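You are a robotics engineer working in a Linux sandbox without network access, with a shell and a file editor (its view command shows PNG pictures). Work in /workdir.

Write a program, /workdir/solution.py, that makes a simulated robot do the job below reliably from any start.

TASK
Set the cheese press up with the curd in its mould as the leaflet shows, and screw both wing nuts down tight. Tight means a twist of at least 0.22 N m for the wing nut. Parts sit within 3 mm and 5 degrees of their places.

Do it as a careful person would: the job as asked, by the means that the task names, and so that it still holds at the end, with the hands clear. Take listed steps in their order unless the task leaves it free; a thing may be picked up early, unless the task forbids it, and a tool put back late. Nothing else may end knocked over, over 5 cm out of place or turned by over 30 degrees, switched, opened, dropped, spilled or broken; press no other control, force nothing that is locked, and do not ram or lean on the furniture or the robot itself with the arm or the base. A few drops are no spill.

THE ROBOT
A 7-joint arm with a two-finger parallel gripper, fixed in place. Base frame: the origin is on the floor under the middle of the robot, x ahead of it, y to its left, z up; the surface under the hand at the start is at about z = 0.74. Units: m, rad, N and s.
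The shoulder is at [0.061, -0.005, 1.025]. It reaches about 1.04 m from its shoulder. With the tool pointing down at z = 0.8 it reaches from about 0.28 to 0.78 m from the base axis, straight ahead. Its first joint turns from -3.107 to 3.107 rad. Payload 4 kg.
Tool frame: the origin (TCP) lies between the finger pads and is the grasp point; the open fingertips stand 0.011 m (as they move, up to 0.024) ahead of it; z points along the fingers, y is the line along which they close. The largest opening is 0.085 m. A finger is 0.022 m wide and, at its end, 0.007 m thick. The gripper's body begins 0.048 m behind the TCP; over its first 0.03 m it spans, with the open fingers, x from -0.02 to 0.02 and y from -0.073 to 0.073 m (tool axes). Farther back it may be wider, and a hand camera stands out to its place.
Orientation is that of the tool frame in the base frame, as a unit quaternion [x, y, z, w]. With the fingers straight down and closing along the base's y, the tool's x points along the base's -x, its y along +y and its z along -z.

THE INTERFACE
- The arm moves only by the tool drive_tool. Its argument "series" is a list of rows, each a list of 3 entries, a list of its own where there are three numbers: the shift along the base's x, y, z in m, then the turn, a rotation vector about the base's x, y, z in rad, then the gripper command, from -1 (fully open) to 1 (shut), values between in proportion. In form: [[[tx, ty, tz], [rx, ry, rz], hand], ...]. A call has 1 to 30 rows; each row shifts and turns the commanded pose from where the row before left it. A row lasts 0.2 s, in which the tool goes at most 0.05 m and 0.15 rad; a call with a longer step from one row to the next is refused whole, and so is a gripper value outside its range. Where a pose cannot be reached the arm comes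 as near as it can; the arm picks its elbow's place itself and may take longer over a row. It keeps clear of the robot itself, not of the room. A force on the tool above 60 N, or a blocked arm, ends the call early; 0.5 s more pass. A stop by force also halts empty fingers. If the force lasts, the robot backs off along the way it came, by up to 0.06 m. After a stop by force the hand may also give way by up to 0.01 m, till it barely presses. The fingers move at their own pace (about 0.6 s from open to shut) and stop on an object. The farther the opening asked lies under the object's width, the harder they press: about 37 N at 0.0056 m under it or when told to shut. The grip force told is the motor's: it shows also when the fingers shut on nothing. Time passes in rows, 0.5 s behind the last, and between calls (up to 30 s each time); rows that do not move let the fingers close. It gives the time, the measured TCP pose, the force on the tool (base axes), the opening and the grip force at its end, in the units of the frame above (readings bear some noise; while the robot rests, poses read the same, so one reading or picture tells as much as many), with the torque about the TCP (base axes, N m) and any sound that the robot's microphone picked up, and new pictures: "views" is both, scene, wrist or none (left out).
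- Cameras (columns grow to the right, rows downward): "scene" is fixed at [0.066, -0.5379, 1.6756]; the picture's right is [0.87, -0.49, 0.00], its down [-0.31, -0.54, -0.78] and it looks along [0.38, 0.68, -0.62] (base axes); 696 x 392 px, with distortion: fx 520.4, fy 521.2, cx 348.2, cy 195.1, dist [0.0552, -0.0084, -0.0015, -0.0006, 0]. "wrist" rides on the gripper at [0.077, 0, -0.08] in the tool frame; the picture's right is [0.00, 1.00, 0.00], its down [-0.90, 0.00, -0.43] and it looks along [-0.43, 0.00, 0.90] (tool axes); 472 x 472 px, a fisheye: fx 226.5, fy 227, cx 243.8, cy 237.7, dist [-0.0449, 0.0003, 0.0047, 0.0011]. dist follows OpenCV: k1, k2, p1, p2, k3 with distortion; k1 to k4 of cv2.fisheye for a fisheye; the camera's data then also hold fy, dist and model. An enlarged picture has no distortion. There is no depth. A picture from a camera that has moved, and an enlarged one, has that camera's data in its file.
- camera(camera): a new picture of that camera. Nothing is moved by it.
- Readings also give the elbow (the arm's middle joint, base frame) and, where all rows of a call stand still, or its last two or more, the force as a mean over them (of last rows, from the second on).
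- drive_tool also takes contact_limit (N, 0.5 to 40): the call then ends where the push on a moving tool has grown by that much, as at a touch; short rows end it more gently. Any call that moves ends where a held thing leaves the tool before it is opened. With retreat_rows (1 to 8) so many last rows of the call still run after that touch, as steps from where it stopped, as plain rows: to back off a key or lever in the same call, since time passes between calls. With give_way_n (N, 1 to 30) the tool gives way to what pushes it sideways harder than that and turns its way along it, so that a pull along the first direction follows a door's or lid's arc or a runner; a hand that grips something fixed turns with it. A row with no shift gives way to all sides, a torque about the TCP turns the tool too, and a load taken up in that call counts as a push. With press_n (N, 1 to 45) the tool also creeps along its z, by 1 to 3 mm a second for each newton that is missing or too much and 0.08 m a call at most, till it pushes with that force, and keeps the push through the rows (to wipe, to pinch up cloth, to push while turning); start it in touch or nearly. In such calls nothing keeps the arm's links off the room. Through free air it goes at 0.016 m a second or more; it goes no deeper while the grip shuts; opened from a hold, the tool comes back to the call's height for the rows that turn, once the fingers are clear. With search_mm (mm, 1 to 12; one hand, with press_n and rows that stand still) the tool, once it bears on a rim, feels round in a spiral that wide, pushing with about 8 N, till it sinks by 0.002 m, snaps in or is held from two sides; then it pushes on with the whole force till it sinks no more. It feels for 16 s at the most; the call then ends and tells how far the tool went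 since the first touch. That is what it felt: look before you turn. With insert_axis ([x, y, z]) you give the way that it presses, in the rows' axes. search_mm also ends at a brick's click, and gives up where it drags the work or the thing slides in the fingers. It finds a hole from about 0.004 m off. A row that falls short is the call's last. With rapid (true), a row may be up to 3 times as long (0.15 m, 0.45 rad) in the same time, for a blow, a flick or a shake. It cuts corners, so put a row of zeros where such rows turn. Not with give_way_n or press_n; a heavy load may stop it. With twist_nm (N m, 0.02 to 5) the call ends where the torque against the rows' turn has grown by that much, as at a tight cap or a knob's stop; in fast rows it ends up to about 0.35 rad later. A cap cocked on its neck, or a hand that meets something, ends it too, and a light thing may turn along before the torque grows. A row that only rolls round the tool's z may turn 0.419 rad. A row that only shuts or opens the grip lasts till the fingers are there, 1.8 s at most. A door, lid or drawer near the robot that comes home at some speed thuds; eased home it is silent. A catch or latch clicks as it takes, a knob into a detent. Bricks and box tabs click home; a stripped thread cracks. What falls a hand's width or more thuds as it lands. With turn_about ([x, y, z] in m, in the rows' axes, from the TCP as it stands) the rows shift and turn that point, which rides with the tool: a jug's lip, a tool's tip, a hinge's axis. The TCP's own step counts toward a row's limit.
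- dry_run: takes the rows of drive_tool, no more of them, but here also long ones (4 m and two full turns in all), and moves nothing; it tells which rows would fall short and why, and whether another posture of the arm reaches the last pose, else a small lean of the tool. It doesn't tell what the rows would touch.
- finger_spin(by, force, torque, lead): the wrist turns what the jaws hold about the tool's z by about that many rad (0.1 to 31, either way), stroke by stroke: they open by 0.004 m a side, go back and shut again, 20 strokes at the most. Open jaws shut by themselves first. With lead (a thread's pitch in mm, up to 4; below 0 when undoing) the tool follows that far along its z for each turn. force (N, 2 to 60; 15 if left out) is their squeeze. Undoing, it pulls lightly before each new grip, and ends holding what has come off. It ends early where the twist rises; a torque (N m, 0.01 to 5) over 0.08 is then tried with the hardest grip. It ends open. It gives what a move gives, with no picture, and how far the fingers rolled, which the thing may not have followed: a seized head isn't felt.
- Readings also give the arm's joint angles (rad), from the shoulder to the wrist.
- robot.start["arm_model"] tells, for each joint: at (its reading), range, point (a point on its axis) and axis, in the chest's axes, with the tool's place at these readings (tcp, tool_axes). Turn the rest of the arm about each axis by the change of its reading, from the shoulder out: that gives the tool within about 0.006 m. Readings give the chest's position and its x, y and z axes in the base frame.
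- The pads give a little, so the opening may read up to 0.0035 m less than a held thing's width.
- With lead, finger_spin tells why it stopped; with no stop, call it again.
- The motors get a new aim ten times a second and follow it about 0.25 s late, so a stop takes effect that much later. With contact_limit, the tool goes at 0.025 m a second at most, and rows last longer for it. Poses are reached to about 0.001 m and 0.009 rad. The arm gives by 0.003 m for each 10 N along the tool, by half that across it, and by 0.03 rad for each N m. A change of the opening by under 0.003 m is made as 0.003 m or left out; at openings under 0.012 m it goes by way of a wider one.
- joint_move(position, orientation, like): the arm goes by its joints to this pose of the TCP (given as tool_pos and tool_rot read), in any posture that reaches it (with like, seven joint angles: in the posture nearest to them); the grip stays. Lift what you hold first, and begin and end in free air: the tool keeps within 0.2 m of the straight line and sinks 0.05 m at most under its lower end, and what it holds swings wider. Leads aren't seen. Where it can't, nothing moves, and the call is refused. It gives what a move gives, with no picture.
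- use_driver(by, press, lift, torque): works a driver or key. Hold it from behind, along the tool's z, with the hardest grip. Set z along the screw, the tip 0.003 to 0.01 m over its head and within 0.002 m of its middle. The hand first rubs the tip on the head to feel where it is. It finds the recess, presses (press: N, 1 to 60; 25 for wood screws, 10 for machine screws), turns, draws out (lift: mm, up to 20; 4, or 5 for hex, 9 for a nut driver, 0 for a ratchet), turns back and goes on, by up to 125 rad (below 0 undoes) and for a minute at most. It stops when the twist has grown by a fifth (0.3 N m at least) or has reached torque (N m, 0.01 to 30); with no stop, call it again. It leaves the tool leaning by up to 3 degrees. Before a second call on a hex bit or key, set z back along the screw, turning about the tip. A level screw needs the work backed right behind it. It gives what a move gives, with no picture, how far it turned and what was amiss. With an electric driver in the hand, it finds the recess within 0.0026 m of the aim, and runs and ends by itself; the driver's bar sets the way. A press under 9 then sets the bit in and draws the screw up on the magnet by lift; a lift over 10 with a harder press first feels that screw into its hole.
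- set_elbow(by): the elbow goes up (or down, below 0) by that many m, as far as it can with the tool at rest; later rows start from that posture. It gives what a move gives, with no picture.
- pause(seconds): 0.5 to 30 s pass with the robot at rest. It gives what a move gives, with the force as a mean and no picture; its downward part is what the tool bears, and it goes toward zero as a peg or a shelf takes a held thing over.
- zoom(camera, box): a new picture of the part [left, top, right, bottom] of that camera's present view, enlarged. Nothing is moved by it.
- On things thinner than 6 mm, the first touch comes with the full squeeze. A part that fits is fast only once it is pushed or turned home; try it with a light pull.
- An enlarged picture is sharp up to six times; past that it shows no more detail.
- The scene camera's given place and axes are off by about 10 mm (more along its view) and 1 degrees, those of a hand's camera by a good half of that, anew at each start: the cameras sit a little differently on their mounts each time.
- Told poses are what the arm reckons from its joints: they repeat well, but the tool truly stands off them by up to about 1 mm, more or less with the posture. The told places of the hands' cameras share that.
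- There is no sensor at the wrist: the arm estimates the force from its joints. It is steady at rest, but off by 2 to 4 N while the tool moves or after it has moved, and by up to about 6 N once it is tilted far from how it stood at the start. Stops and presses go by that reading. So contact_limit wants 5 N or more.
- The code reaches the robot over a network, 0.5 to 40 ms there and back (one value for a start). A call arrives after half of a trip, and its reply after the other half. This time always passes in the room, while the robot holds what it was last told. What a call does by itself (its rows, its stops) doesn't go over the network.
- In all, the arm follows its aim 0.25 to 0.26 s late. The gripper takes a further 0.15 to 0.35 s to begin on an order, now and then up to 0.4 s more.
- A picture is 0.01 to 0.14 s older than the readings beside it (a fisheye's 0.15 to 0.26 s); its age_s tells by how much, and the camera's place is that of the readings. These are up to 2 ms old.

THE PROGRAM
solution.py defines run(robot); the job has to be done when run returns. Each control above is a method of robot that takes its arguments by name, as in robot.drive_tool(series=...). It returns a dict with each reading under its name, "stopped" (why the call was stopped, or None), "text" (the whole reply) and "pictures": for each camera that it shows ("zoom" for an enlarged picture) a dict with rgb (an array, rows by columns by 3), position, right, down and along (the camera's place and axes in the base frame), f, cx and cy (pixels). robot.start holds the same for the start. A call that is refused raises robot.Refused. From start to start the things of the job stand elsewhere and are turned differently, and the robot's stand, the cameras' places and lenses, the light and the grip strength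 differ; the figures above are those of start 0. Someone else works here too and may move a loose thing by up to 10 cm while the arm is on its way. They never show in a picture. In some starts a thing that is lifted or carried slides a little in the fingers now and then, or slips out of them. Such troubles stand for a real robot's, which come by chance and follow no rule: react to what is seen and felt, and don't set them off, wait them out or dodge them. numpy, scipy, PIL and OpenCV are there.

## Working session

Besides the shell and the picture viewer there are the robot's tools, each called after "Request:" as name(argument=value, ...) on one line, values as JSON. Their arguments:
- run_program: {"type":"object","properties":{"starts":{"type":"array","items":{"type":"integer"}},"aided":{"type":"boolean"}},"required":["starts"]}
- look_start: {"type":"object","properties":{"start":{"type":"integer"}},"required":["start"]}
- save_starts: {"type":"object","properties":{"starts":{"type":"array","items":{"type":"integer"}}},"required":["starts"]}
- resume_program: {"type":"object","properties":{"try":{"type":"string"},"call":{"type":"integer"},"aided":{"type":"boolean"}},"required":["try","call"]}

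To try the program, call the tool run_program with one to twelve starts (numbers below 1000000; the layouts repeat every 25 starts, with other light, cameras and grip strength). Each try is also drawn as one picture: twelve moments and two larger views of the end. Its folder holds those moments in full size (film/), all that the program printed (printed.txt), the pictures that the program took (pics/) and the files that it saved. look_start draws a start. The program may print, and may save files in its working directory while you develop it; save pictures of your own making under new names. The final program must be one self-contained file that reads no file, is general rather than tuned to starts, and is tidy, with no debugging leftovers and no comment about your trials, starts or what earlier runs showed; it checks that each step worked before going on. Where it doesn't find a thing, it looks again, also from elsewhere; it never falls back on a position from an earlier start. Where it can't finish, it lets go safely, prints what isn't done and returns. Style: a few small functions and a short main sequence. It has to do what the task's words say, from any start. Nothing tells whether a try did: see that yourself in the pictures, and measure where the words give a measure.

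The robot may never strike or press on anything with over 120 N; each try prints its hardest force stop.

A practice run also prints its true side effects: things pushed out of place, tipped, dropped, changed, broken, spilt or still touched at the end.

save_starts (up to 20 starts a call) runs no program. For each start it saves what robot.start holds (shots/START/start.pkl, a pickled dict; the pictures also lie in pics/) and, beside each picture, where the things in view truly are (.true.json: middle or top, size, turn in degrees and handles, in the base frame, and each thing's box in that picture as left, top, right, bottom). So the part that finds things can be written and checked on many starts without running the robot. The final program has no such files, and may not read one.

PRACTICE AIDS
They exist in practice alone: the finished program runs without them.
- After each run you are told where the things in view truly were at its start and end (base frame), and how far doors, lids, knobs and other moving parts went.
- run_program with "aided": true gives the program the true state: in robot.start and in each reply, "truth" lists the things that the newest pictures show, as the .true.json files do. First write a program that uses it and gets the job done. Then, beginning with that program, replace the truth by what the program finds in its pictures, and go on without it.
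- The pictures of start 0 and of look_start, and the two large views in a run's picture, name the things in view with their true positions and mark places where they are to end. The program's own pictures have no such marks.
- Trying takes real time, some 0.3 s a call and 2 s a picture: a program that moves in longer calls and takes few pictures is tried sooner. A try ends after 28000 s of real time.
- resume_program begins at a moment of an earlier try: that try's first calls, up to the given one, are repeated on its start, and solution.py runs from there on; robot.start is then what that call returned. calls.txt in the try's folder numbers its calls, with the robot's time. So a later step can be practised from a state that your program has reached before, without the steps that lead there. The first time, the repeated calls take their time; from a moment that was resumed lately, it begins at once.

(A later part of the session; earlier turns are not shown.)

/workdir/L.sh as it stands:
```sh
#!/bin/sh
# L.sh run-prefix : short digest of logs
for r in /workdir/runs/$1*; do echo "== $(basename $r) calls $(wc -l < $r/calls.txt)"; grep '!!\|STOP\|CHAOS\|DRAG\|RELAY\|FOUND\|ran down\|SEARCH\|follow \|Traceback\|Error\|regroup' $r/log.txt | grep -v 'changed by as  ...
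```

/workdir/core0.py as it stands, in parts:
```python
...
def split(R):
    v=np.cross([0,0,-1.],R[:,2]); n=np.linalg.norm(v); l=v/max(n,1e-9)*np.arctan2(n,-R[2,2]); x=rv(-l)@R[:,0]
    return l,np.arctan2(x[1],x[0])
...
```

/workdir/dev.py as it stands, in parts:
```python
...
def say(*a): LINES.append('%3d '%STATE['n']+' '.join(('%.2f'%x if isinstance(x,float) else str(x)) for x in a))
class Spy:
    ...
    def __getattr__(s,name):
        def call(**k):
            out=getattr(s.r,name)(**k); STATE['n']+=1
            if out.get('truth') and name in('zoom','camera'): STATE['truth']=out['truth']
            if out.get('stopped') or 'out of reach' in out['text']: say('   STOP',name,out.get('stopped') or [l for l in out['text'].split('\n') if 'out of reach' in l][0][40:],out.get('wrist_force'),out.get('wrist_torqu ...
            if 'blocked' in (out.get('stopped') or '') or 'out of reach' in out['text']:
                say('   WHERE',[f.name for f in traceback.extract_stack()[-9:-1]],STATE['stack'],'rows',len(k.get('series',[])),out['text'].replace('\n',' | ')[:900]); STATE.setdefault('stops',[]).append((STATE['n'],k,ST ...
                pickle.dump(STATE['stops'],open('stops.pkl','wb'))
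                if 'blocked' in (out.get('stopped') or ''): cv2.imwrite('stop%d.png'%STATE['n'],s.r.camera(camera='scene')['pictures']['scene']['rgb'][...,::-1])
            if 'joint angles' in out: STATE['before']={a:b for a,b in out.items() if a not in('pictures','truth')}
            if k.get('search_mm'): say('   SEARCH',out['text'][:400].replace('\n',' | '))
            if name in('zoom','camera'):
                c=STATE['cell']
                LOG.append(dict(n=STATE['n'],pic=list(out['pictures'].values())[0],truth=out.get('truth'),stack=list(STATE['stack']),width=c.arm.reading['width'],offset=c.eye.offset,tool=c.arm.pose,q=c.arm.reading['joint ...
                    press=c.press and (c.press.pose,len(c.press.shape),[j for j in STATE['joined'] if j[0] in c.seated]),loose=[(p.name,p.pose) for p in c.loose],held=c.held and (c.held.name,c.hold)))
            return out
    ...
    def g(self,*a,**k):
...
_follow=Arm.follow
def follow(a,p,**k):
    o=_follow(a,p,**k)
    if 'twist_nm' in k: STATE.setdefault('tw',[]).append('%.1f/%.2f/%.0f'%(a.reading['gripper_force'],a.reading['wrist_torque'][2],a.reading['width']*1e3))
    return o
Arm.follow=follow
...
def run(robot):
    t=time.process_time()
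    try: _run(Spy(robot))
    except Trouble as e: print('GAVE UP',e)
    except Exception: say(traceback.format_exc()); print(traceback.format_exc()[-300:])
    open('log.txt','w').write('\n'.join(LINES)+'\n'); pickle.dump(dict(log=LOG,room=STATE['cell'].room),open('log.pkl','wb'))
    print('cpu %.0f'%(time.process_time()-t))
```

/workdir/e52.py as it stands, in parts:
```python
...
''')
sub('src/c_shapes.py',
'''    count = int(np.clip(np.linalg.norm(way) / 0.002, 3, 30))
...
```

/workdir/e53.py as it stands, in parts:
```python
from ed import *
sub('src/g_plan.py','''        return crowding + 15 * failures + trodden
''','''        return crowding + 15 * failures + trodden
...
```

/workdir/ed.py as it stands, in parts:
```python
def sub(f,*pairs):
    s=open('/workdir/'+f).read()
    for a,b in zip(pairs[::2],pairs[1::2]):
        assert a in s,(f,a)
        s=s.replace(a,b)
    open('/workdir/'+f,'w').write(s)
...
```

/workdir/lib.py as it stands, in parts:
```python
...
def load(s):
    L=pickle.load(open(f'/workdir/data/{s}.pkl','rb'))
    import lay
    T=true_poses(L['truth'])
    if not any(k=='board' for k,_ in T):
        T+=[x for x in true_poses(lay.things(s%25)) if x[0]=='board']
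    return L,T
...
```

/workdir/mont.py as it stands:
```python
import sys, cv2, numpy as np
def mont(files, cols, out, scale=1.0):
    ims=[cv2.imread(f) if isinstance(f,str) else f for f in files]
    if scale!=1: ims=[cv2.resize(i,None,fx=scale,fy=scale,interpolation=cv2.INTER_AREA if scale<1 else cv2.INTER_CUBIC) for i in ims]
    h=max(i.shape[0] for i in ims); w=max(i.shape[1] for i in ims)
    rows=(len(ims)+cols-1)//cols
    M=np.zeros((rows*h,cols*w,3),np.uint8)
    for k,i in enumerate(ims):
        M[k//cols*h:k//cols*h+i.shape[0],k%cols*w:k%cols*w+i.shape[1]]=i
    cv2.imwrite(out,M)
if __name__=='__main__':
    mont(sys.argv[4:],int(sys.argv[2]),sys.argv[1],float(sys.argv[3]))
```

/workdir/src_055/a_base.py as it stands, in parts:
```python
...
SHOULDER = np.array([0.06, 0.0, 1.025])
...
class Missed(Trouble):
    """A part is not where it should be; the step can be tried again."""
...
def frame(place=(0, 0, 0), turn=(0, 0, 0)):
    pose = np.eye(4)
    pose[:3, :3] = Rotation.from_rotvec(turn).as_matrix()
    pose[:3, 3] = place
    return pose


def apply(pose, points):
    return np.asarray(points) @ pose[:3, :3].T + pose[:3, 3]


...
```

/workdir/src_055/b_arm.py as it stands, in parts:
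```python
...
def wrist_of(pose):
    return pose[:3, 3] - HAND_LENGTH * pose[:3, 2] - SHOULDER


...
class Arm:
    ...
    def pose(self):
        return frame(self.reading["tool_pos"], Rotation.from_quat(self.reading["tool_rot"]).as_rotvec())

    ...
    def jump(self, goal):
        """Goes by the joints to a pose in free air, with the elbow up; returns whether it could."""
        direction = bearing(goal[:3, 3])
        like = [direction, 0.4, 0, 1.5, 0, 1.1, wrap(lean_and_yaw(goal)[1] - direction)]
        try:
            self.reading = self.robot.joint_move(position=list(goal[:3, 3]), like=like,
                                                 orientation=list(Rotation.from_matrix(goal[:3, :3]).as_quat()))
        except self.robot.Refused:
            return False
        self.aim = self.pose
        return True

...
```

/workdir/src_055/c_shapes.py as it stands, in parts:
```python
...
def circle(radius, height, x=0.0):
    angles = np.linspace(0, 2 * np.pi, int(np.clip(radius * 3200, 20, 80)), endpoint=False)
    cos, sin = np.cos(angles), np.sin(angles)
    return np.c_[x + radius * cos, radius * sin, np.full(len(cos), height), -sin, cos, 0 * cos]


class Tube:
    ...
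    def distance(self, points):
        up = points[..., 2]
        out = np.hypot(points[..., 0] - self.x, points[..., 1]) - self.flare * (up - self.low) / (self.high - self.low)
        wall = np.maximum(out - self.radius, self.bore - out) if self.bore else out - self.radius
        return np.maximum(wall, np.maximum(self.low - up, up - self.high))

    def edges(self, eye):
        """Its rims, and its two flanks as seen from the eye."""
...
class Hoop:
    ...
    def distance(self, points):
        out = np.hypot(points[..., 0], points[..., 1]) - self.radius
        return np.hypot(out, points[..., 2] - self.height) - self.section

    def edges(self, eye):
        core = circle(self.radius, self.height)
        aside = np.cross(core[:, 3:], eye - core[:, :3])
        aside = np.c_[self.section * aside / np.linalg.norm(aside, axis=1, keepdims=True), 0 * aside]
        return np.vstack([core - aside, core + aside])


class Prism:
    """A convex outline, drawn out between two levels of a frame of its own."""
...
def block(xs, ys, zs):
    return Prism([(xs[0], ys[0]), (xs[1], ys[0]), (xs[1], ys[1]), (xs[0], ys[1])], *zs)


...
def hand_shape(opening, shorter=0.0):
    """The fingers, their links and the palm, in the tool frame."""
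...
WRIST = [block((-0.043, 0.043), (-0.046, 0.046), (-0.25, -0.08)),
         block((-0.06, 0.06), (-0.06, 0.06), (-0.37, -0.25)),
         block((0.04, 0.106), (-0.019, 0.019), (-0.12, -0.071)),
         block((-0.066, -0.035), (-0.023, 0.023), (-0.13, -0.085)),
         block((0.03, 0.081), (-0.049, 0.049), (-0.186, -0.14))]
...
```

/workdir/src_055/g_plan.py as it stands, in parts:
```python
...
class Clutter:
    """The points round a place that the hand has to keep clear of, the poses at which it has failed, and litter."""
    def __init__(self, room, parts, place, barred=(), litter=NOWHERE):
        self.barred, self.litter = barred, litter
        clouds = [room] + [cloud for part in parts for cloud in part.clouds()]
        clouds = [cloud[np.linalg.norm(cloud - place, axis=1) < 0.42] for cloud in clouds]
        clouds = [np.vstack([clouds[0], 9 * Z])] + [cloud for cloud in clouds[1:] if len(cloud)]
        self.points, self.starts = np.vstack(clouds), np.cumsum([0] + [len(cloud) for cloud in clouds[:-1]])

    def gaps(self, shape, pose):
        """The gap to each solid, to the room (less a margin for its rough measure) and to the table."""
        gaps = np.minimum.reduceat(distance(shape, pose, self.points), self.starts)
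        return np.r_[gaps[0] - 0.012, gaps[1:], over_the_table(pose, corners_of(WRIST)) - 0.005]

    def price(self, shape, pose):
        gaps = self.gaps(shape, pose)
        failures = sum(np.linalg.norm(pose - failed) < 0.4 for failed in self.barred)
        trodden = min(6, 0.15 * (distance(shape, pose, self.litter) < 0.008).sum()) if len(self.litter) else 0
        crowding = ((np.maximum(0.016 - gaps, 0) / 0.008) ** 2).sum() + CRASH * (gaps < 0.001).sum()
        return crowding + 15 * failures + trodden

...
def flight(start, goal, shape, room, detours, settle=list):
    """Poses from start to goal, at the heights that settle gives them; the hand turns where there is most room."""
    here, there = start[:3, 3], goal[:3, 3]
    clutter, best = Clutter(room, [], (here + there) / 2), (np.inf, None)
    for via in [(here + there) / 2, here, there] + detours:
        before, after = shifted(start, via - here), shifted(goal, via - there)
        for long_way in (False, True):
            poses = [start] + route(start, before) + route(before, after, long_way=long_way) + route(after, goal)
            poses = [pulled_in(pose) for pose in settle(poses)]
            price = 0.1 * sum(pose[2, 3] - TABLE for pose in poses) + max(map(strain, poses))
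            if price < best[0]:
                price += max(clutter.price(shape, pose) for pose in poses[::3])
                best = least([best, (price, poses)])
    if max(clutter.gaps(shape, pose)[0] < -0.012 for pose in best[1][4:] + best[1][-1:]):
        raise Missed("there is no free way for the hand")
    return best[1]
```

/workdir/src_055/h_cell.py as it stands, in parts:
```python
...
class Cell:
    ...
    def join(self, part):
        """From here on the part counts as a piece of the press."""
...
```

View /tmp/m.png

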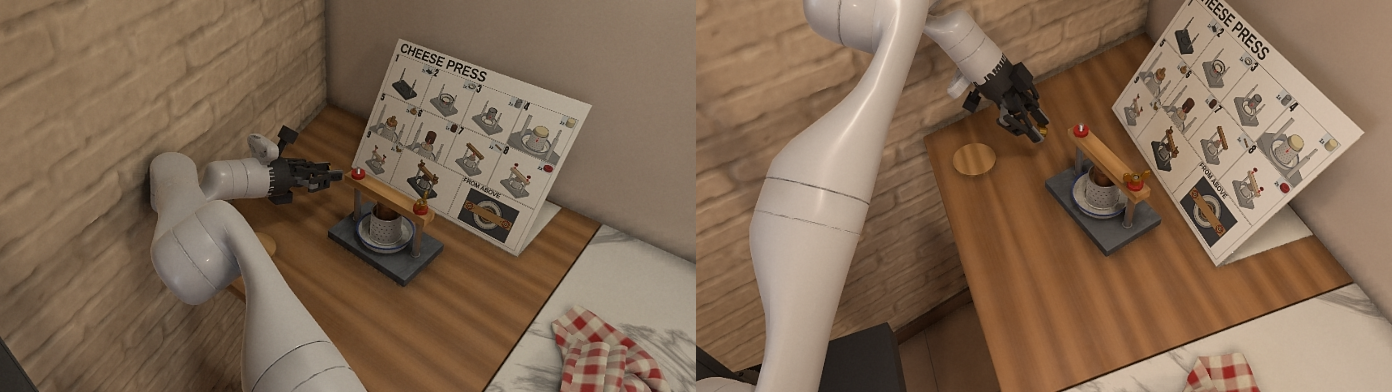

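```bash
cd /workdir && cat > t48.py <<'E'
from lib import *
M=pickle.load(open('shots/0/start.pkl','rb'))['arm_model']
def fk(q):
    T=np.eye(4); P=[];A=[]
    for p,a,q0,qq in zip(M['point'],M['axis'],M['at'],q):
        p=np.array(p)+[0,0,1.025]; P.append(apply(T,p)); A.append(T[:3,:3]@a)
        T=T@frame(p,np.array(a)*(qq-q0))@frame(-p)
    return np.array(P),np.array(A),apply(T,np.array(M['tcp'])+[0,0,1.025])
if __name__=='__main__':
  for r in ('055_start19','055_start21'):
    room=pickle.load(open(f'runs/{r}/log.pkl','rb'))['room']
    n,k,b,o=pickle.load(open(f'runs/{r}/stops.pkl','rb'))[0]
    T=frame(o['tool_pos'],Rotation.from_quat(o['tool_rot']).as_rotvec())
    wall=room[:33*100]; a,bb=wall[0],wall[99]; d=(bb-a)/np.linalg.norm(bb-a); nrm=np.cross(d,Z); nrm*=np.sign(nrm@(SHOULDER-a))
    print(r,'wall',a,bb,'normal',nrm)
    P,A,t=fk(o['joint angles']); print(' tcp',t,o['tool_pos']); print(' joints to wall mm',(P-a)@nrm*1e3,'axis6.n',A[5]@nrm,'axis5.n',A[4]@nrm,'axis7.n',A[6]@nrm)
    print(' model gap',distance(WRIST,T,room).min(), 'wrist', wrist_of(T)+SHOULDER, P[5])
    T=frame(b['tool_pos'],Rotation.from_quat(b['tool_rot']).as_rotvec()); g=[]
    for row in k['series']:
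        T=frame(T[:3,3]+row[0],row[1])@frame(-T[:3,3])@T; g.append(distance(WRIST,T,room).min()*1e3)
    print(' planned gaps',np.array(g).round())
E
python3 t48.py; grep -n "RELAY\|plan nut\|  put " runs/055_start19/log.txt runs/055_start21/log.txt | tail -24 | cut -c1-130
```

```text
055_start19 wall [1.14 0.95 0.74] [-0.2   0.59  0.74] normal [ 0.26 -0.97 -0.  ]
 tcp [0.58 0.59 0.83] [0.5776, 0.5862, 0.8259]
 joints to wall mm [633.5  636.2  459.08 275.52 121.45  44.73 130.02] axis6.n 0.11045564601717588 axis5.n 0.724069873149321 axis7.n -0.509077708625458
 model gap -0.02725488575869306 wrist [0.29 0.67 0.92] [0.3  0.67 0.92]
 planned gaps [ 68.  66.  63.  62.  61.  61.  57.  47.  35.  29.  20.  16.   7.   7.  -1.  -5.  -5. -14. -14. -17. -17. -18. -24. -22. -26. -24. -26. -27. -27. -27.]
055_start21 wall [1.14 0.86 0.74] [-0.19  0.48  0.74] normal [ 0.28 -0.96 -0.  ]
 tcp [0.51 0.47 0.82] [0.5065, 0.4746, 0.8236]
 joints to wall mm [529.46 533.57 420.14 297.63 138.59  59.82 134.25] axis6.n -0.2193145517674933 axis5.n 0.7430624147905001 axis7.n -0.44461439992179363
 model gap -0.022758620622070735 wrist [0.35 0.57 1.07] [0.35 0.57 1.07]
 planned gaps [-22. -27. -27. -30. -32. -32. -31. -31. -30. -28. -28. -28. -28. -28. -30. -31. -32. -32. -31. -30. -29. -28. -28. -28. -28. -28. -27. -25. -25. -27.]
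runs/055_start19/log.txt:67:220   put 2/-116 [ 0.8  1.   0.3  0.8 -0.3  1.4 -1.9]
runs/055_start19/log.txt:80:257   put 0/48 [ 0.6  1.  -0.3  0.8  0.2  1.4  0.8]
runs/055_start19/log.txt:95:291   put 9/54 [ 0.4  0.7 -0.3  1.2  0.1  1.2  0.9]
runs/055_start19/log.txt:110:325   put 10/45 [ 0.6  1.  -0.4  0.7  0.2  1.4  0.7]
runs/055_start19/log.txt:113:330   plan nut price 0.39 take 12/125 w 41
runs/055_start19/log.txt:115:334   plan nut price 0.39 take 12/126 w 41
runs/055_start19/log.txt:125:359   put 78/87 [-0.3  1.5 -1.   0.9 -0.3  1.5  1.9]
runs/055_start19/log.txt:132:549   plan nut price 0.91 take 12/109 w 41
runs/055_start19/log.txt:134:554   plan nut price 0.86 take 12/109 w 41
runs/055_start19/log.txt:147:581   put 79/-34 [ 1.4  1.   0.3  1.9  2.   1.  -3. ]
runs/055_start21/log.txt:14: 74   put 26/37 [ 0.9  0.7  0.1  1.7  0.6  0.6 -0. ]
runs/055_start21/log.txt:27:106   put 1/102 [ 0.4  0.9 -0.3  1.2  0.3  1.2  1.6]
runs/055_start21/log.txt:40:154   put 7/87 [ 0.2  0.9 -0.6  1.1  0.3  1.2  1.3]
runs/055_start21/log.txt:53:186   put 9/89 [ 0.1  0.9 -0.7  1.1  0.4  1.2  1.3]
runs/055_start21/log.txt:66:219   put 2/-107 [ 0.4  0.8 -0.2  1.1  0.1  1.2 -1.9]
runs/055_start21/log.txt:79:256   put 0/73 [ 0.2  0.9 -0.9  1.1  0.7  1.4  0.9]
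runs/055_start21/log.txt:94:291   put 18/-102 [ 0.7  0.8  0.3  1.   0.1  1.4 -1.8]
runs/055_start21/log.txt:109:326   put 10/80 [ 0.6  0.9 -0.5  0.8  0.5  1.5  1.1]
runs/055_start21/log.txt:112:331   plan nut price 1.32 take 12/-11 w 41
runs/055_start21/log.txt:114:335   plan nut price 1.18 take 12/-12 w 41
runs/055_start21/log.txt:124:360   put 78/86 [-0.5  1.4 -1.   1.1 -0.3  1.3  1.9]
runs/055_start21/log.txt:133:548   plan nut price 1.91 take 36/142 w 41
runs/055_start21/log.txt:135:553   plan nut price 3.86 take 36/143 w 41
runs/055_start21/log.txt:148:583   put 54/86 [-0.1  1.2 -0.9  0.9 -0.1  1.4  1.7]
```

```bash
cd /workdir && cat ed.py | head -20; cat > e56.py <<'E'
from ed import *
sub('g_plan','''    here, there = start[:3, 3], goal[:3, 3]
    clutter, best = Clutter(room, [], (here + there) / 2), (np.inf, None)
''','''    def round_about(pose):
        return Clutter(room, [], pose[:3, 3])

    here, there, best = start[:3, 3], goal[:3, 3], (np.inf, None)
''')
sub('g_plan','''                price += max(clutter.price(shape, pose) for pose in poses[::3])
''','''                price += max(round_about(pose).price(shape, pose) for pose in poses[4:] + poses[-1:])
''')
sub('g_plan','''    if max(clutter.gaps(shape, pose)[0] < -0.012 for pose in best[1][4:] + best[1][-1:]):
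        raise Missed("there is no free way for the hand")
''','''    if any(round_about(pose).gaps(shape, pose)[0] < -0.012 for pose in best[1][4:] + best[1][-1:]):
        raise Missed("the goal is out of reach by any free way")
''')
sub('g_plan','''axis=1) < 0.42] for cloud in clouds]''','''axis=1) < 0.48] for cloud in clouds]''')
sub('c_shapes','''         block((-0.06, 0.06), (-0.06, 0.06), (-0.37, -0.25)),''','''         Prism(circle(0.082, 0)[::10, :2], -0.365, -0.25),''')
E
python3 e56.py; grep -ho "room [0-9]*" runs/04[3-9]*/log.txt runs/05*/log.txt | sort | uniq -c | awk '{printf "%s:%s ", $3, $1}'; echo; grep -c "no free way" runs/04[3-9]*/printed.txt runs/05*/printed.txt | grep -v ':0'
```

```text
def sub(f,*pairs):
    s=open('/workdir/'+f).read()
    for a,b in zip(pairs[::2],pairs[1::2]):
        assert a in s,(f,a)
        s=s.replace(a,b)
    open('/workdir/'+f,'w').write(s)
def between(f,a,b,new):
    s=open('/workdir/'+f).read(); i=s.index(a); j=s.index(b,i) if b else len(s)
    open('/workdir/'+f,'w').write(s[:i]+new+s[j:])
3840:1 3858:4 3870:4 3876:2 3889:22 3908:1 Traceback (most recent call last):
  File "/workdir/e56.py", line 2, in <module>
    sub('g_plan','''    here, there = start[:3, 3], goal[:3, 3]
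    ~~~^^^^^^^^^^^^^^^^^^^^^^^^^^^^^^^^^^^^^^^^^^^^^^^^^^^^^^^^
        clutter, best = Clutter(room, [], (here + there) / 2), (np.inf, None)
        ^^^^^^^^^^^^^^^^^^^^^^^^^^^^^^^^^^^^^^^^^^^^^^^^^^^^^^^^^^^^^^^^^^^^^
    ...<3 lines>...
        here, there, best = start[:3, 3], goal[:3, 3], (np.inf, None)
        ^^^^^^^^^^^^^^^^^^^^^^^^^^^^^^^^^^^^^^^^^^^^^^^^^^^^^^^^^^^^^
    ''')
    ^^^^
  File "/workdir/ed.py", line 2, in sub
    s=open('/workdir/'+f).read()
      ~~~~^^^^^^^^^^^^^^^
FileNotFoundError: [Errno 2] No such file or directory: '/workdir/g_plan'
```

```bash
cd /workdir && cat > t49.py <<'E'
from t48 import *
import json
ims=[]
for r,f in (('055_start19','stop569'),('055_start21','stop568')):
    o=pickle.load(open(f'runs/{r}/stops.pkl','rb'))[0][3]
    js=sorted(glob.glob(f'runs/{r}/pics/000_scene*.json'))[0]; c=json.load(open(js))
    R=np.array([c['right'],c['down'],c['along']]); K=np.array([[c['f'],0,c['cx']],[0,c.get('fy',c['f']),c['cy']],[0,0,1.]])
    def px(p): return cv2.projectPoints((np.asarray(p)-c['position'])@R.T,np.zeros(3),np.zeros(3),K,np.array(c['dist']))[0][:,0]
    P,A,t=fk(o['joint angles']); im=cv2.resize(cv2.imread(f'runs/{r}/{f}.png'),None,fx=2,fy=2,interpolation=cv2.INTER_CUBIC)
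    T=frame(o['tool_pos'],Rotation.from_quat(o['tool_rot']).as_rotvec())
    for s in WRIST[:2]:
        for u in px(apply(T,s.edges(X)[:,:3])): cv2.circle(im,tuple((2*u).astype(int)),1,(0,255,0),-1)
    for u in px([P[5]+k*A[5] for k in (-.08,-.06,0,.06,.08)]): cv2.circle(im,tuple((2*u).astype(int)),4,(0,0,255),-1)
    u=(2*px([P[5]])[0]).astype(int); y0=max(0,u[1]-200); x0=max(0,u[0]-200); ims.append(im[y0:y0+420,x0:x0+520])
mont(ims,2,'/tmp/m.png')
E
python3 t49.py
```

```text
(no output)
```

View /tmp/m.png

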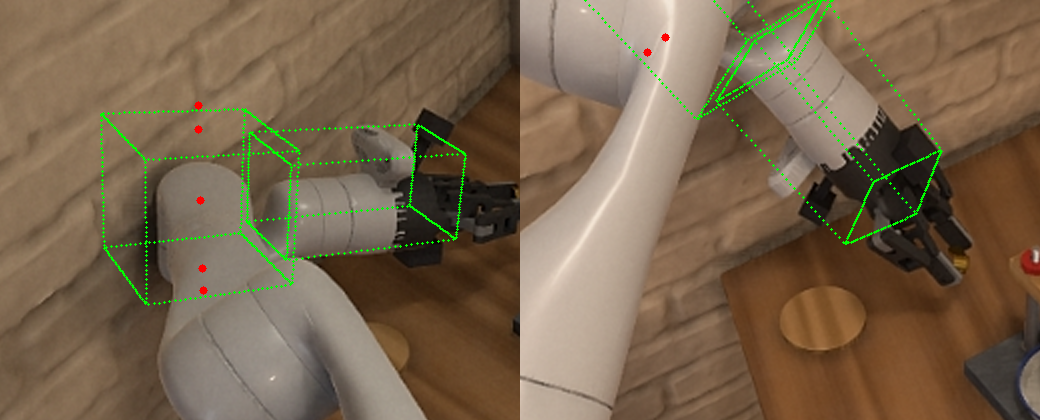

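```bash
cd /workdir && python3 - <<'E'
s=open('e56.py').read()
s=s[:s.index("sub('c_shapes'")].replace("'g_plan'","'src/g_plan.py'").replace('0.48]','0.46]')
open('e56.py','w').write(s)
E
python3 e56.py && diff -r src_055 src; python3 - <<'E'
s=open('/workdir/dev.py').read()
s=s.replace("            if 'joint angles' in out: STATE['before']","""            if 'leant' in out['text']: say('   STOP LEANT',STATE['stack'],[l for l in out['text'].split('\\n') if 'leant' in l])
            if 'joint angles' in out: STATE['before']""",1)
s=s.replace("""def follow(a,p,**k):
    o=_follow(a,p,**k)""","""def follow(a,p,**k):
    c=STATE.get('cell')
    if c: STATE.setdefault('paths',[]).append((STATE['n'],list(STATE['stack']),a.opening,np.array(p)))
    o=_follow(a,p,**k)""",1)
s=s.replace("    open('log.txt','w')","""    room=STATE['cell'].room
    if len(room):
        G=sorted((min(distance(hand_shape(w)+WRIST,T,room).min() for T in p[::2].tolist()+p[-1:].tolist() for T in [np.array(T)]),n,st[-1:]) for n,st,w,p in STATE['paths'] if len(p)>2)
        say('GAPS',' '.join('%.0f@%d%s'%(g*1e3,n,st) for g,n,st in G[:4]))
    open('log.txt','w')""",1)
open('/workdir/dev.py','w').write(s)
s=open('/workdir/L.sh').read().replace("grep '!!","grep 'GAPS\\|!!"); open('/workdir/L.sh','w').write(s)
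E
./mk.sh
```

```text
diff -r src_055/g_plan.py src/g_plan.py
120c120
<         clouds = [cloud[np.linalg.norm(cloud - place, axis=1) < 0.42] for cloud in clouds]
---
>         clouds = [cloud[np.linalg.norm(cloud - place, axis=1) < 0.46] for cloud in clouds]
166,167c166,169
<     here, there = start[:3, 3], goal[:3, 3]
<     clutter, best = Clutter(room, [], (here + there) / 2), (np.inf, None)
---
>     def round_about(pose):
>         return Clutter(room, [], pose[:3, 3])
> 
>     here, there, best = start[:3, 3], goal[:3, 3], (np.inf, None)
175c177
<                 price += max(clutter.price(shape, pose) for pose in poses[::3])
---
>                 price += max(round_about(pose).price(shape, pose) for pose in poses[4:] + poses[-1:])
177,178c179,180
<     if max(clutter.gaps(shape, pose)[0] < -0.012 for pose in best[1][4:] + best[1][-1:]):
<         raise Missed("there is no free way for the hand")
---
>     if any(round_about(pose).gaps(shape, pose)[0] < -0.012 for pose in best[1][4:] + best[1][-1:]):
>         raise Missed("the goal is out of reach by any free way")
```

Request:
run_program(starts=[19,21,17,54], aided=true)

```text
start 19: the program ran to its end; ended at 1262 s after 772 calls; force stops 0; side effects: none; picture: runs/056_start19/film.png
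truly, at the start (base frame, m): press base middle [0.56, 0.419, 0.816], turned -92.0 degrees; whey dish middle [0.598, 0.634, 0.751], turned 74.0 degrees; cheese mould middle [0.481, 0.602, 0.77], turned -86.0 degrees; curd middle [0.42, 0.494, 0.759], turned -18.0 degrees; follower disc middle [0.639, 0.271, 0.758], turned -82.0 degrees; pusher block middle [0.544, 0.244, 0.758], turned -93.0 degrees; press bar middle [0.391, 0.295, 0.749], turned 98.0 degrees; thick washer middle [0.661, 0.453, 0.744], turned -28.0 degrees; thick washer middle [0.421, 0.432, 0.744], turned 167.0 degrees; wing nut middle [0.452, 0.313, 0.748], turned -105.0 degrees; wing nut middle [0.627, 0.172, 0.748], turned -144.0 degrees; tea towel middle [0.52, -0.007, 0.76], its own corners [[0.36, -0.019, 0.741], [0.51, -0.069, 0.741], [0.615, 0.078, 0.741], [0.563, 0.039, 0.768]], 20% lying open
truly, at the end (base frame, m): press base middle [0.559, 0.418, 0.816], turned -92.0 degrees; whey dish middle [0.559, 0.418, 0.773], turned -2.0 degrees; cheese mould middle [0.559, 0.419, 0.799], turned -73.0 degrees; follower disc middle [0.559, 0.419, 0.825], turned -99.0 degrees; pusher block middle [0.56, 0.42, 0.837], turned -21.0 degrees; press bar middle [0.56, 0.419, 0.864], turned 88.0 degrees; thick washer middle [0.557, 0.347, 0.877], turned 16.0 degrees; thick washer middle [0.563, 0.49, 0.877], turned -105.0 degrees; wing nut middle [0.557, 0.346, 0.892], turned -175.0 degrees; wing nut middle [0.562, 0.49, 0.892], turned 58.0 degrees; cheese press leaflet middle [0.797, 0.415, 0.873], turned -92.0 degrees; curd board middle [0.383, 0.6, 0.744], turned 90.0 degrees
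The press is set up and both wing nuts are tight.
cpu 104

start 21: the program ran to its end; ended at 1258 s after 767 calls; force stops 0; side effects: none; picture: runs/056_start21/film.png
truly, at the start (base frame, m): press base middle [0.573, 0.309, 0.816], turned 104.0 degrees; whey dish middle [0.618, 0.52, 0.751], turned -87.0 degrees; cheese mould middle [0.5, 0.492, 0.77], turned -73.0 degrees; curd middle [0.446, 0.413, 0.759], turned 3.0 degrees; follower disc middle [0.625, 0.097, 0.758], turned -88.0 degrees; pusher block middle [0.415, 0.113, 0.758], turned -62.0 degrees; press bar middle [0.359, 0.337, 0.749], turned -93.0 degrees; thick washer middle [0.323, 0.155, 0.744], turned -134.0 degrees; thick washer middle [0.453, 0.246, 0.744], turned -103.0 degrees; wing nut middle [0.526, 0.101, 0.748], turned 91.0 degrees; wing nut middle [0.556, 0.039, 0.748], turned -122.0 degrees; tea towel middle [0.52, -0.107, 0.76], its own corners [[0.36, -0.119, 0.741], [0.51, -0.169, 0.741], [0.615, -0.022, 0.741], [0.563, -0.061, 0.768]], 20% lying open; curd board middle [0.383, 0.5, 0.744], turned 90.0 degrees; cheese press leaflet middle [0.797, 0.33, 0.873], turned -90.0 degrees
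truly, at the end (base frame, m): press base middle [0.573, 0.309, 0.816], turned 104.0 degrees; whey dish middle [0.573, 0.31, 0.773], turned -149.0 degrees; cheese mould middle [0.573, 0.31, 0.799], turned -120.0 degrees; follower disc middle [0.573, 0.31, 0.825], turned 31.0 degrees; pusher block middle [0.573, 0.31, 0.837], turned 72.0 degrees; press bar middle [0.574, 0.31, 0.864], turned -77.0 degrees; thick washer middle [0.557, 0.38, 0.877], turned -61.0 degrees; thick washer middle [0.59, 0.239, 0.877], turned -106.0 degrees; wing nut middle [0.59, 0.239, 0.892], turned 171.0 degrees; wing nut middle [0.556, 0.379, 0.892], turned 58.0 degrees; cheese press leaflet middle [0.797, 0.33, 0.873], turned -90.0 degrees; curd board middle [0.383, 0.5, 0.744], turned 90.0 degrees
truly, parts that move: blue mailer left outer wall turns from 90 (shut) to 0 (open) degrees: -0 at the start, -0 to -0 on the way, -0 at the end; blue mailer left back ear turns from 90 (shut) to 0 (open) degrees: 0 at the start, 0 to 0 on the way, 0 at the end
The press is set up and both wing nuts are tight.
cpu 103

start 17: the program ran to its end; ended at 1360 s after 800 calls; force stops 0; side effects: none; picture: runs/056_start17/film.png
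truly, at the start (base frame, m): press base middle [0.55, 0.36, 0.816], turned -90.0 degrees; whey dish middle [0.62, 0.586, 0.751], turned -85.0 degrees; cheese mould middle [0.503, 0.602, 0.77], turned -122.0 degrees; curd middle [0.344, 0.606, 0.759], turned 134.0 degrees; follower disc middle [0.472, 0.188, 0.758], turned -98.0 degrees; pusher block middle [0.341, 0.161, 0.758], turned 73.0 degrees; press bar middle [0.424, 0.372, 0.749], turned -77.0 degrees; thick washer middle [0.639, 0.194, 0.744], turned 18.0 degrees; thick washer middle [0.552, 0.14, 0.744], turned 120.0 degrees; wing nut middle [0.482, 0.513, 0.748], turned -75.0 degrees; wing nut middle [0.555, 0.202, 0.748], turned -108.0 degrees; curd board middle [0.383, 0.55, 0.744], turned 90.0 degrees
truly, at the end (base frame, m): press base middle [0.551, 0.359, 0.816], turned -91.0 degrees; whey dish middle [0.552, 0.359, 0.773], turned -115.0 degrees; cheese mould middle [0.551, 0.359, 0.799], turned -92.0 degrees; follower disc middle [0.551, 0.36, 0.825], turned -114.0 degrees; pusher block middle [0.551, 0.36, 0.837], turned -107.0 degrees; press bar middle [0.551, 0.359, 0.864], turned 89.0 degrees; thick washer middle [0.55, 0.288, 0.877], turned -163.0 degrees; thick washer middle [0.552, 0.431, 0.877], turned 119.0 degrees; wing nut middle [0.552, 0.431, 0.892], turned 48.0 degrees; wing nut middle [0.55, 0.288, 0.892], turned -171.0 degrees; cheese press leaflet middle [0.804, 0.405, 0.873], turned -90.0 degrees; curd board middle [0.383, 0.55, 0.744], turned 90.0 degrees
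The press is set up and both wing nuts are tight.
cpu 118

start 54: the program ran to its end; ended at 1961 s after 1088 calls; force stops 0; side effects: none; picture: runs/056_start54/film.png
truly, at the start (base frame, m): press base middle [0.579, 0.312, 0.816], turned -69.0 degrees; whey dish middle [0.632, 0.601, 0.751], turned -8.0 degrees; cheese mould middle [0.544, 0.476, 0.77], turned 163.0 degrees; curd middle [0.474, 0.595, 0.759], turned 136.0 degrees; follower disc middle [0.689, 0.074, 0.758], turned -88.0 degrees; pusher block middle [0.711, 0.341, 0.758], turned 78.0 degrees; press bar middle [0.442, 0.281, 0.749], turned 98.0 degrees; thick washer middle [0.574, 0.1, 0.744], turned 103.0 degrees; thick washer middle [0.391, 0.151, 0.744], turned -32.0 degrees; wing nut middle [0.504, 0.132, 0.748], turned -24.0 degrees; wing nut middle [0.403, 0.076, 0.748], turned -104.0 degrees; tea towel middle [0.57, -0.107, 0.76], its own corners [[0.41, -0.119, 0.741], [0.56, -0.169, 0.741], [0.665, -0.022, 0.741], [0.613, -0.061, 0.768]], 20% lying open; blue mailer left inner wall middle [0.509, -0.303, 0.741], turned to -0.0 degrees (shut 90.0, open 0.0); blue mailer left wall top middle [0.509, -0.338, 0.741], turned to -0.0 degrees (shut 90.0, open 0.0); fudge box middle [0.685, -0.295, 0.75], turned -2.0 degrees; blue mailer left outer wall middle [0.509, -0.374, 0.741], turned to -0.0 degrees (shut 90.0, open 0.0)
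truly, at the end (base frame, m): press base middle [0.579, 0.312, 0.816], turned -69.0 degrees; whey dish middle [0.579, 0.312, 0.773], turned -30.0 degrees; cheese mould middle [0.579, 0.311, 0.799], turned -119.0 degrees; follower disc middle [0.579, 0.312, 0.825], turned -16.0 degrees; pusher block middle [0.579, 0.313, 0.837], turned 41.0 degrees; press bar middle [0.58, 0.312, 0.864], turned -69.0 degrees; thick washer middle [0.605, 0.245, 0.877], turned -177.0 degrees; thick washer middle [0.554, 0.379, 0.877], turned 143.0 degrees; wing nut middle [0.605, 0.245, 0.892], turned -33.0 degrees; wing nut middle [0.553, 0.38, 0.892], turned -163.0 degrees; curd board middle [0.433, 0.5, 0.744], turned 90.0 degrees; cheese press leaflet middle [0.847, 0.33, 0.873], turned -90.0 degrees
truly, parts that move: blue mailer left inner wall turns from 90 (shut) to 0 (open) degrees: -0 at the start, -0 to -0 on the way, -0 at the end; blue mailer left wall top turns from 90 (shut) to 0 (open) degrees: -0 at the start, -0 to -0 on the way, -0 at the end; blue mailer left outer wall turns from 90 (shut) to 0 (open) degrees: -0 at the start, -0 to -0 on the way, -0 at the end
the follower has left the fingers; trying again
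the pusher has left the fingers; trying again
the nut has left the fingers; trying again
the arm stopped: out of reach; trying again
the nut has left the fingers; trying again
the nut has left the fingers; trying again
The press is set up and both wing nuts are tight.
cpu 551
```

```bash
cd /workdir && W=230 ./L.sh 056 | grep -v WHERE
```

```text
== 056_start17 calls 800
334   RELAY [47.2 18.8 74.9] up 0.0
800 GAPS 20@117['take curd'] 20@122['take curd'] 20@112['take curd'] 21@141['put curd']
== 056_start19 calls 772
772 GAPS 7@271['feel_for_table'] 12@270['take washer'] 17@276['put washer'] 19@269['take washer']
== 056_start21 calls 767
767 GAPS 31@577['put nut'] 33@564['put nut'] 33@584['run_down nut'] 37@61['put dish']
== 056_start54 calls 1088
185 !! check_hold the follower has left the fingers 0.31  [([0.688, 0.073, 0.758], 0)]
207 FOUND follower usual base 0.57 follower 0.85 [687.9  72.4 740.1] err [-0.1 -0.6  0.1] tilt 0/0
261 !! check_hold the pusher has left the fingers 0.22  [([0.711, 0.334, 0.758], 0)]
283 FOUND pusher usual base 0.54 pusher 0.75 [711.7 334.  739.5] err [ 0.7 -0.  -0.5] tilt 0/0
447 !! check_hold the nut has left the fingers 0.03  [([0.491, 0.103, 0.748], 90), ([0.403, 0.076, 0.748], 90)]
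470 FOUND nut usual base 0.35 nut 0.56 fallen 0.56 (58 s) [486.2  92.3 748.9] err [-0.5 -0.   0.9] tilt 90/90
488    STOP drive_tool rm can: row 17 (row 17: joint 1, 6 at its end (1 is at the shoulder); short by 0.001 m and 0.052 rad) [-1.4, 0.4, 0.4] [-0.08, -0.12, -0.16]
489    STOP drive_tool rm can: row 2 (row 2: joint 1, 6 at its end (1 is at the shoulder); short by 0.025 m and 0.0 rad) [-1.2, 1.1, -0.6] [0.02, -0.11, -0.24]
489 !! put the arm stopped: out of reach 0.81  []
693   RELAY [44.2 28.1 74.9] up 0.0
740 !! check_hold the nut has left the fingers 0.11  [([0.605, 0.245, 0.892], 0), ([0.456, 0.171, 0.747], 119)]
762 FOUND nut odd base 0.35 nut 0.51 fallen 0.66 (87 s) [457.4 181.2 752.4] err [ 0.1  0.2 -0.1] tilt 118/119
762   RELAY [44.2 28.1 74.9] up 0.0
803 FOUND nut usual base 0.34 nut 0.68 fallen 0.68 (74 s) [441.8 281.5 748.7] err [0.  0.4 0.7] tilt 90/90
827 !! check_hold the nut has left the fingers 0.18  [([0.605, 0.245, 0.892], 0), ([0.403, 0.394, 0.748], 90)]
849 FOUND nut usual base 0.36 nut 0.65 fallen 0.68 (65 s) [406.4 382.9 748.6] err [ 0.2 -0.   0.6] tilt 90/90
849   RELAY [44.2 28.1 74.9] up 0.0
1088 GAPS 18@143['put curd'] 19@124['take curd'] 20@119['take curd'] 22@114['take curd']
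```

```bash
cd /workdir && sed -n '/^470 FOUND/,/^5[0-9][0-9]   put/p' runs/056_start54/log.txt | sed 's/| chest position.*//; s/wrist_force.*gripper_force//' | cut -c1-620 | head -24; python3 - <<'E'
import pickle,glob,numpy as np
np.set_printoptions(precision=2,suppress=True,linewidth=170)
exec(open('t48.py').read().split("if __name__")[0])
for r in sorted(glob.glob('runs/043*')+glob.glob('runs/05[0-6]*')):
    try: L=pickle.load(open(r+'/log.pkl','rb'))
    except Exception: continue
    room=L['room']; Q=[(e['n'],e['q']) for e in L['log']]
    J=[(n,fk(q)[0]) for n,q in Q]
    low=min((P[3,2],n) for n,P in J); fore=min((cdist(np.linspace(P[3],P[5],8),room).min(),n) for n,P in J)
    print(r[5:].replace('_start',':'),'elbow z %.2f'%low[0],'forearm-room %.0f'%(fore[0]*1e3),end=' | ')
E
```

```text
470 FOUND nut usual base 0.35 nut 0.56 fallen 0.56 (58 s) [486.2  92.3 748.9] err [-0.5 -0.   0.9] tilt 90/90
470 choose nut  err [-0.5 -0.   0.9] tilt 90/90
470   plan nut price 0.87 take 12/54 w 41
474   sight nut 0.80 moved 0.6 err [-1.1 -0.1  0.7] tilt 90/90
474   plan nut price 0.87 take 12/54 w 41
479   sight nut 0.79 moved 0.3 err [-1.3  0.1  0.8] tilt 90/90
482    STOP drive_tool stopped in row 10: the force on the tool changed by as much as was asked; the commanded pose now lies on the row's line, as far along as the tool got [-0.8, -0.6, 2.4] [0.01, -0.12, 0.19]
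483   felt -1.4
486   hold 0.81 slid [ 0.1 -0.4  0.2] [ 0.3  0.8 -0.4] err [-0.5  0.6  0.9] tilt 89/90
486   took w 42.0 g 22.8 [-2.4 -0.9 -2.5  1.7 -0.5  0.9  1.3]
488    STOP drive_tool rm can: row 17 (row 17: joint 1, 6 at its end (1 is at the shoulder); short by 0.001 m and 0.052 rad) [-1.4, 0.4, 0.4] [-0.08, -0.12, -0.16]
488    WHERE ['g', 'install', 'g', 'put', 'fly', 'drive', 'follow', 'follow'] ['install', 'put nut'] rows 18 time: 889.3 | tool_pos: [0.6104, 0.2323, 0.9407] | tool_rot: [0.458, 0.649, 0.339, -0.505] | : 22.5 | joint angles: [-3.063, -1.223, -2.634, 0.922, -1.477, 2.049, 2.272] | elbow: [0.4539, 0.0489, 1.165] | out of reach, approached as far as the arm can: row 17 (row 17: joint 1, 6 at its end (1 is at the shoulder); short by 0.001 m and 0.052 rad) | joints allow a turn about the tool's z of: [5.236, -0.698] 
489    STOP drive_tool rm can: row 2 (row 2: joint 1, 6 at its end (1 is at the shoulder); short by 0.025 m and 0.0 rad) [-1.2, 1.1, -0.6] [0.02, -0.11, -0.24]
489    WHERE ['install', 'g', 'put', 'fly', 'rise', 'drive', 'follow', 'follow'] ['install', 'put nut'] rows 2 time: 890.2 | tool_pos: [0.6096, 0.2335, 0.9654] | tool_rot: [0.462, 0.65, 0.336, -0.502] | : 23.0 | joint angles: [-3.054, -1.18, -2.623, 0.929, -1.478, 2.059, 2.236] | elbow: [0.4471, 0.0509, 1.182] | out of reach, approached as far as the arm can: row 2 (row 2: joint 1, 6 at its end (1 is at the shoulder); short by 0.025 m and 0.0 rad) | joints allow a turn about the tool's z of: [5.236, -0.698] 
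489 !! put the arm stopped: out of reach 0.81  []
493   hold 0.71 slid [1.6 0.2 1.1] [ 0.2 -0.6 -0.1] err [-0.3  0.8  0.6] tilt 0/1
493   line 0.76 [ -0.8  -0.7 -32.7] [ 0.2  0.2 -0. ]
497   hold 0.74 slid [-0.  -0.2 -0. ] [ 0.  -0.1 -0.1] err [-0.1  1.3  0.4] tilt 0/1
497   line 0.74 [  0.   -0.1 -11.4] [-0.   0.5  0. ]
501   put 78/60 [-3.1 -1.1 -2.6  1.6 -1.7  1.8  2.6]
043:103 elbow z 1.15 forearm-room 139 | 043:75 elbow z 0.96 forearm-room 108 | 043:76 elbow z 1.03 forearm-room 152 | 043:77 elbow z 1.13 forearm-room 120 | 043:79 elbow z 1.14 forearm-room 169 | 043:80 elbow z 1.05 forearm-room 139 | 043:81 elbow z 0.91 forearm-room 106 | 043:82 elbow z 1.04 forearm-room 121 | 043:83 elbow z 1.12 forearm-room 107 | 043:84 elbow z 1.04 forearm-room 114 | 043:85 elbow z 1.11 forearm-room 118 | 043:86 elbow z 1.10 forearm-room 107 | 050:132 elbow z 1.02 forearm-room 200 | 051:125 elbow z 1.12 forearm-room 118 | 051:129 elbow z 1.04 forearm-room 168 | 051:134 elbow z 1.15 forearm-room 109 | 051:136 elbow z 0.96 forearm-room 107 | 052:153 elbow z 1.08 forearm-room 141 | 052:157 elbow z 1.15 forearm-room 123 | 052:161 elbow z 0.95 forearm-room 113 | 055:19 elbow z 1.07 forearm-room 168 | 055:21 elbow z 1.09 forearm-room 179 | 055:23 elbow z 1.10 forearm-room 108 | 056:17 elbow z 1.09 forearm-room 126 | 056:19 elbow z 1.07 forearm-room 166 | 056:21 elbow z 1.00 forearm-room 143 | 056:54 elbow z 1.11 forearm-room 136 | 
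```

```bash
cd /workdir && python3 - <<'E'
import pickle,glob,numpy as np
np.set_printoptions(precision=1,suppress=True,linewidth=170)
for r in sorted(glob.glob('runs/04[3-9]*')+glob.glob('runs/05[0-6]*')):
    try: L=pickle.load(open(r+'/log.pkl','rb'))['log']
    except Exception: continue
    bad=[k for k,e in enumerate(L) if e['q'][1]<-0.35 or abs(e['q'][2])>2]
    ns=sum(e['stack'][-1].startswith('search') for e in L)//7
    if bad:
        k=bad[0]; print(r[5:],'searches',ns,'mirror pics',len(bad),'of',len(L),[(e['n'],e['stack'][-1][:8],np.array(e['q'][:3])) for e in L[k-2:k+1]])
    else: print(r[5:].replace('_start',':'),ns,end=' | ')
E
echo; grep -H "regroup" runs/04[3-9]*/log.txt runs/05*/log.txt | grep -v ':  [0-9] regroup' | cut -c6-90
```

```text
043:103 0 | 043:75 0 | 043_start76 searches 12 mirror pics 2 of 227 [(668, 'search n', array([-0.2,  0.4, -0.7])), (671, 'search n', array([-0.5, -0.2, -0.6])), (674, 'search n', array([-0.3, -0.4, -0.5]))]
043:77 5 | 043:79 0 | 043:80 3 | 043:81 3 | 043:82 1 | 043:83 1 | 043_start84 searches 10 mirror pics 13 of 200 [(195, 'search f', array([-2. ,  0.4, -0.9])), (198, 'search f', array([-2.3, -0.2, -0.7])), (201, 'search f', array([-2.1, -0.4, -0.6]))]
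043:85 0 | 043:86 0 | 044_start101 searches 4 mirror pics 2 of 138 [(62, 'check_ho', array([ 0.4,  1.2, -0.7])), (67, 'line_up ', array([ 0.8,  1.2, -0.5])), (77, 'follow_p', array([-1. ,  0.3, -2.1]))]
044_start106 searches 10 mirror pics 3 of 201 [(475, 'sight pu', array([ 0.6,  1. , -0.5])), (480, 'check_ho', array([ 0.5,  1.1, -0.5])), (489, 'search p', array([-1.2,  0.2, -2.2]))]
044_start109 searches 14 mirror pics 3 of 170 [(435, 'search b', array([-1.9,  0.4, -0.7])), (438, 'search b', array([-2.2, -0.2, -0.6])), (441, 'search b', array([-2. , -0.4, -0.5]))]
044:112 11 | 045_start102 searches 5 mirror pics 1 of 151 [(142, 'check_ho', array([ 0.9,  1. , -0.4])), (151, 'check_ho', array([ 0.3,  0.5, -1. ])), (159, 'search c', array([-0.9,  0.3, -2.1]))]
045:108 3 | 045_start110 searches 4 mirror pics 2 of 137 [(239, 'search c', array([-0.5,  0.6, -1.1])), (242, 'search c', array([-1.5,  0.3, -1.9])), (245, 'search c', array([-1.5,  0.4, -2.2]))]
045_start112 searches 4 mirror pics 5 of 133 [(226, 'search c', array([-0.2,  0.5, -1. ])), (229, 'search c', array([-1.5,  0.2, -1.9])), (232, 'search c', array([-1.5,  0.3, -2.3]))]
046_start126 searches 13 mirror pics 3 of 229 [(436, 'search w', array([-0.2,  0.4, -0.8])), (439, 'search w', array([-0.7, -0.2, -0.7])), (442, 'search w', array([-0.3, -0.4, -0.5]))]
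046_start128 searches 13 mirror pics 5 of 230 [(351, 'search p', array([-0.3,  0.4, -0.8])), (354, 'search p', array([-0.6, -0.2, -0.6])), (357, 'search p', array([-0.4, -0.4, -0.5]))]
046_start130 searches 8 mirror pics 6 of 179 [(163, 'search c', array([-0.1,  0.4, -0.8])), (166, 'search c', array([-0.4, -0.2, -0.7])), (169, 'search c', array([-0.2, -0.4, -0.6]))]
046_start132 searches 14 mirror pics 6 of 220 [(709, 'sight nu', array([ 0.1,  0.6, -0.4])), (716, 'check_ho', array([ 0.2,  0.7, -0.3])), (725, 'search n', array([-1.4,  0.2, -2.3]))]
049_start132 searches 12 mirror pics 11 of 84 [(146, 'search n', array([-0.2,  0.3, -0.9])), (149, 'search n', array([-0. ,  0.6, -0.7])), (163, 'search n', array([-1.3,  0.1, -2.2]))]
050:132 2 | 051_start125 searches 9 mirror pics 3 of 198 [(575, 'sight pu', array([ 0. ,  0.9, -0.7])), (580, 'check_ho', array([ 0. ,  1. , -0.6])), (589, 'search p', array([-1.2,  0.2, -2.2]))]
051:129 5 | 051_start134 searches 12 mirror pics 9 of 131 [(80, 'search d', array([-2. ,  0.4, -0.9])), (83, 'search d', array([-2.5, -0.2, -0.8])), (86, 'search d', array([-2.2, -0.4, -0.7]))]
051_start136 searches 11 mirror pics 4 of 200 [(426, 'sight pu', array([ 0.3,  0.7, -0.6])), (431, 'check_ho', array([ 0.3,  0.9, -0.5])), (440, 'search p', array([-1.3,  0.2, -2.3]))]
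052:153 0 | 052:157 0 | 052:161 0 | 055:19 0 | 055:21 0 | 055:23 0 | 056:17 0 | 056:19 0 | 056:21 0 | 056_start54 searches 6 mirror pics 33 of 163 [(442, 'check_ho', array([-0.3,  0.6, -0.5])), (452, 'search n', array([-1. ,  0.1, -1.9])), (455, 'search n', array([-1.8, -0.5, -2.2]))]

046_start126/log.txt:683 regroup [ 0.8  0.2 -0.   1.5  0.   1.5  0.5]
046_start130/log.txt:887 regroup [ 0.7  0.2 -0.   1.5  0.   1.5  0.1]
051_start134/log.txt:358 regroup [-1.1  0.2  0.   1.5 -0.   1.5  0. ]
```

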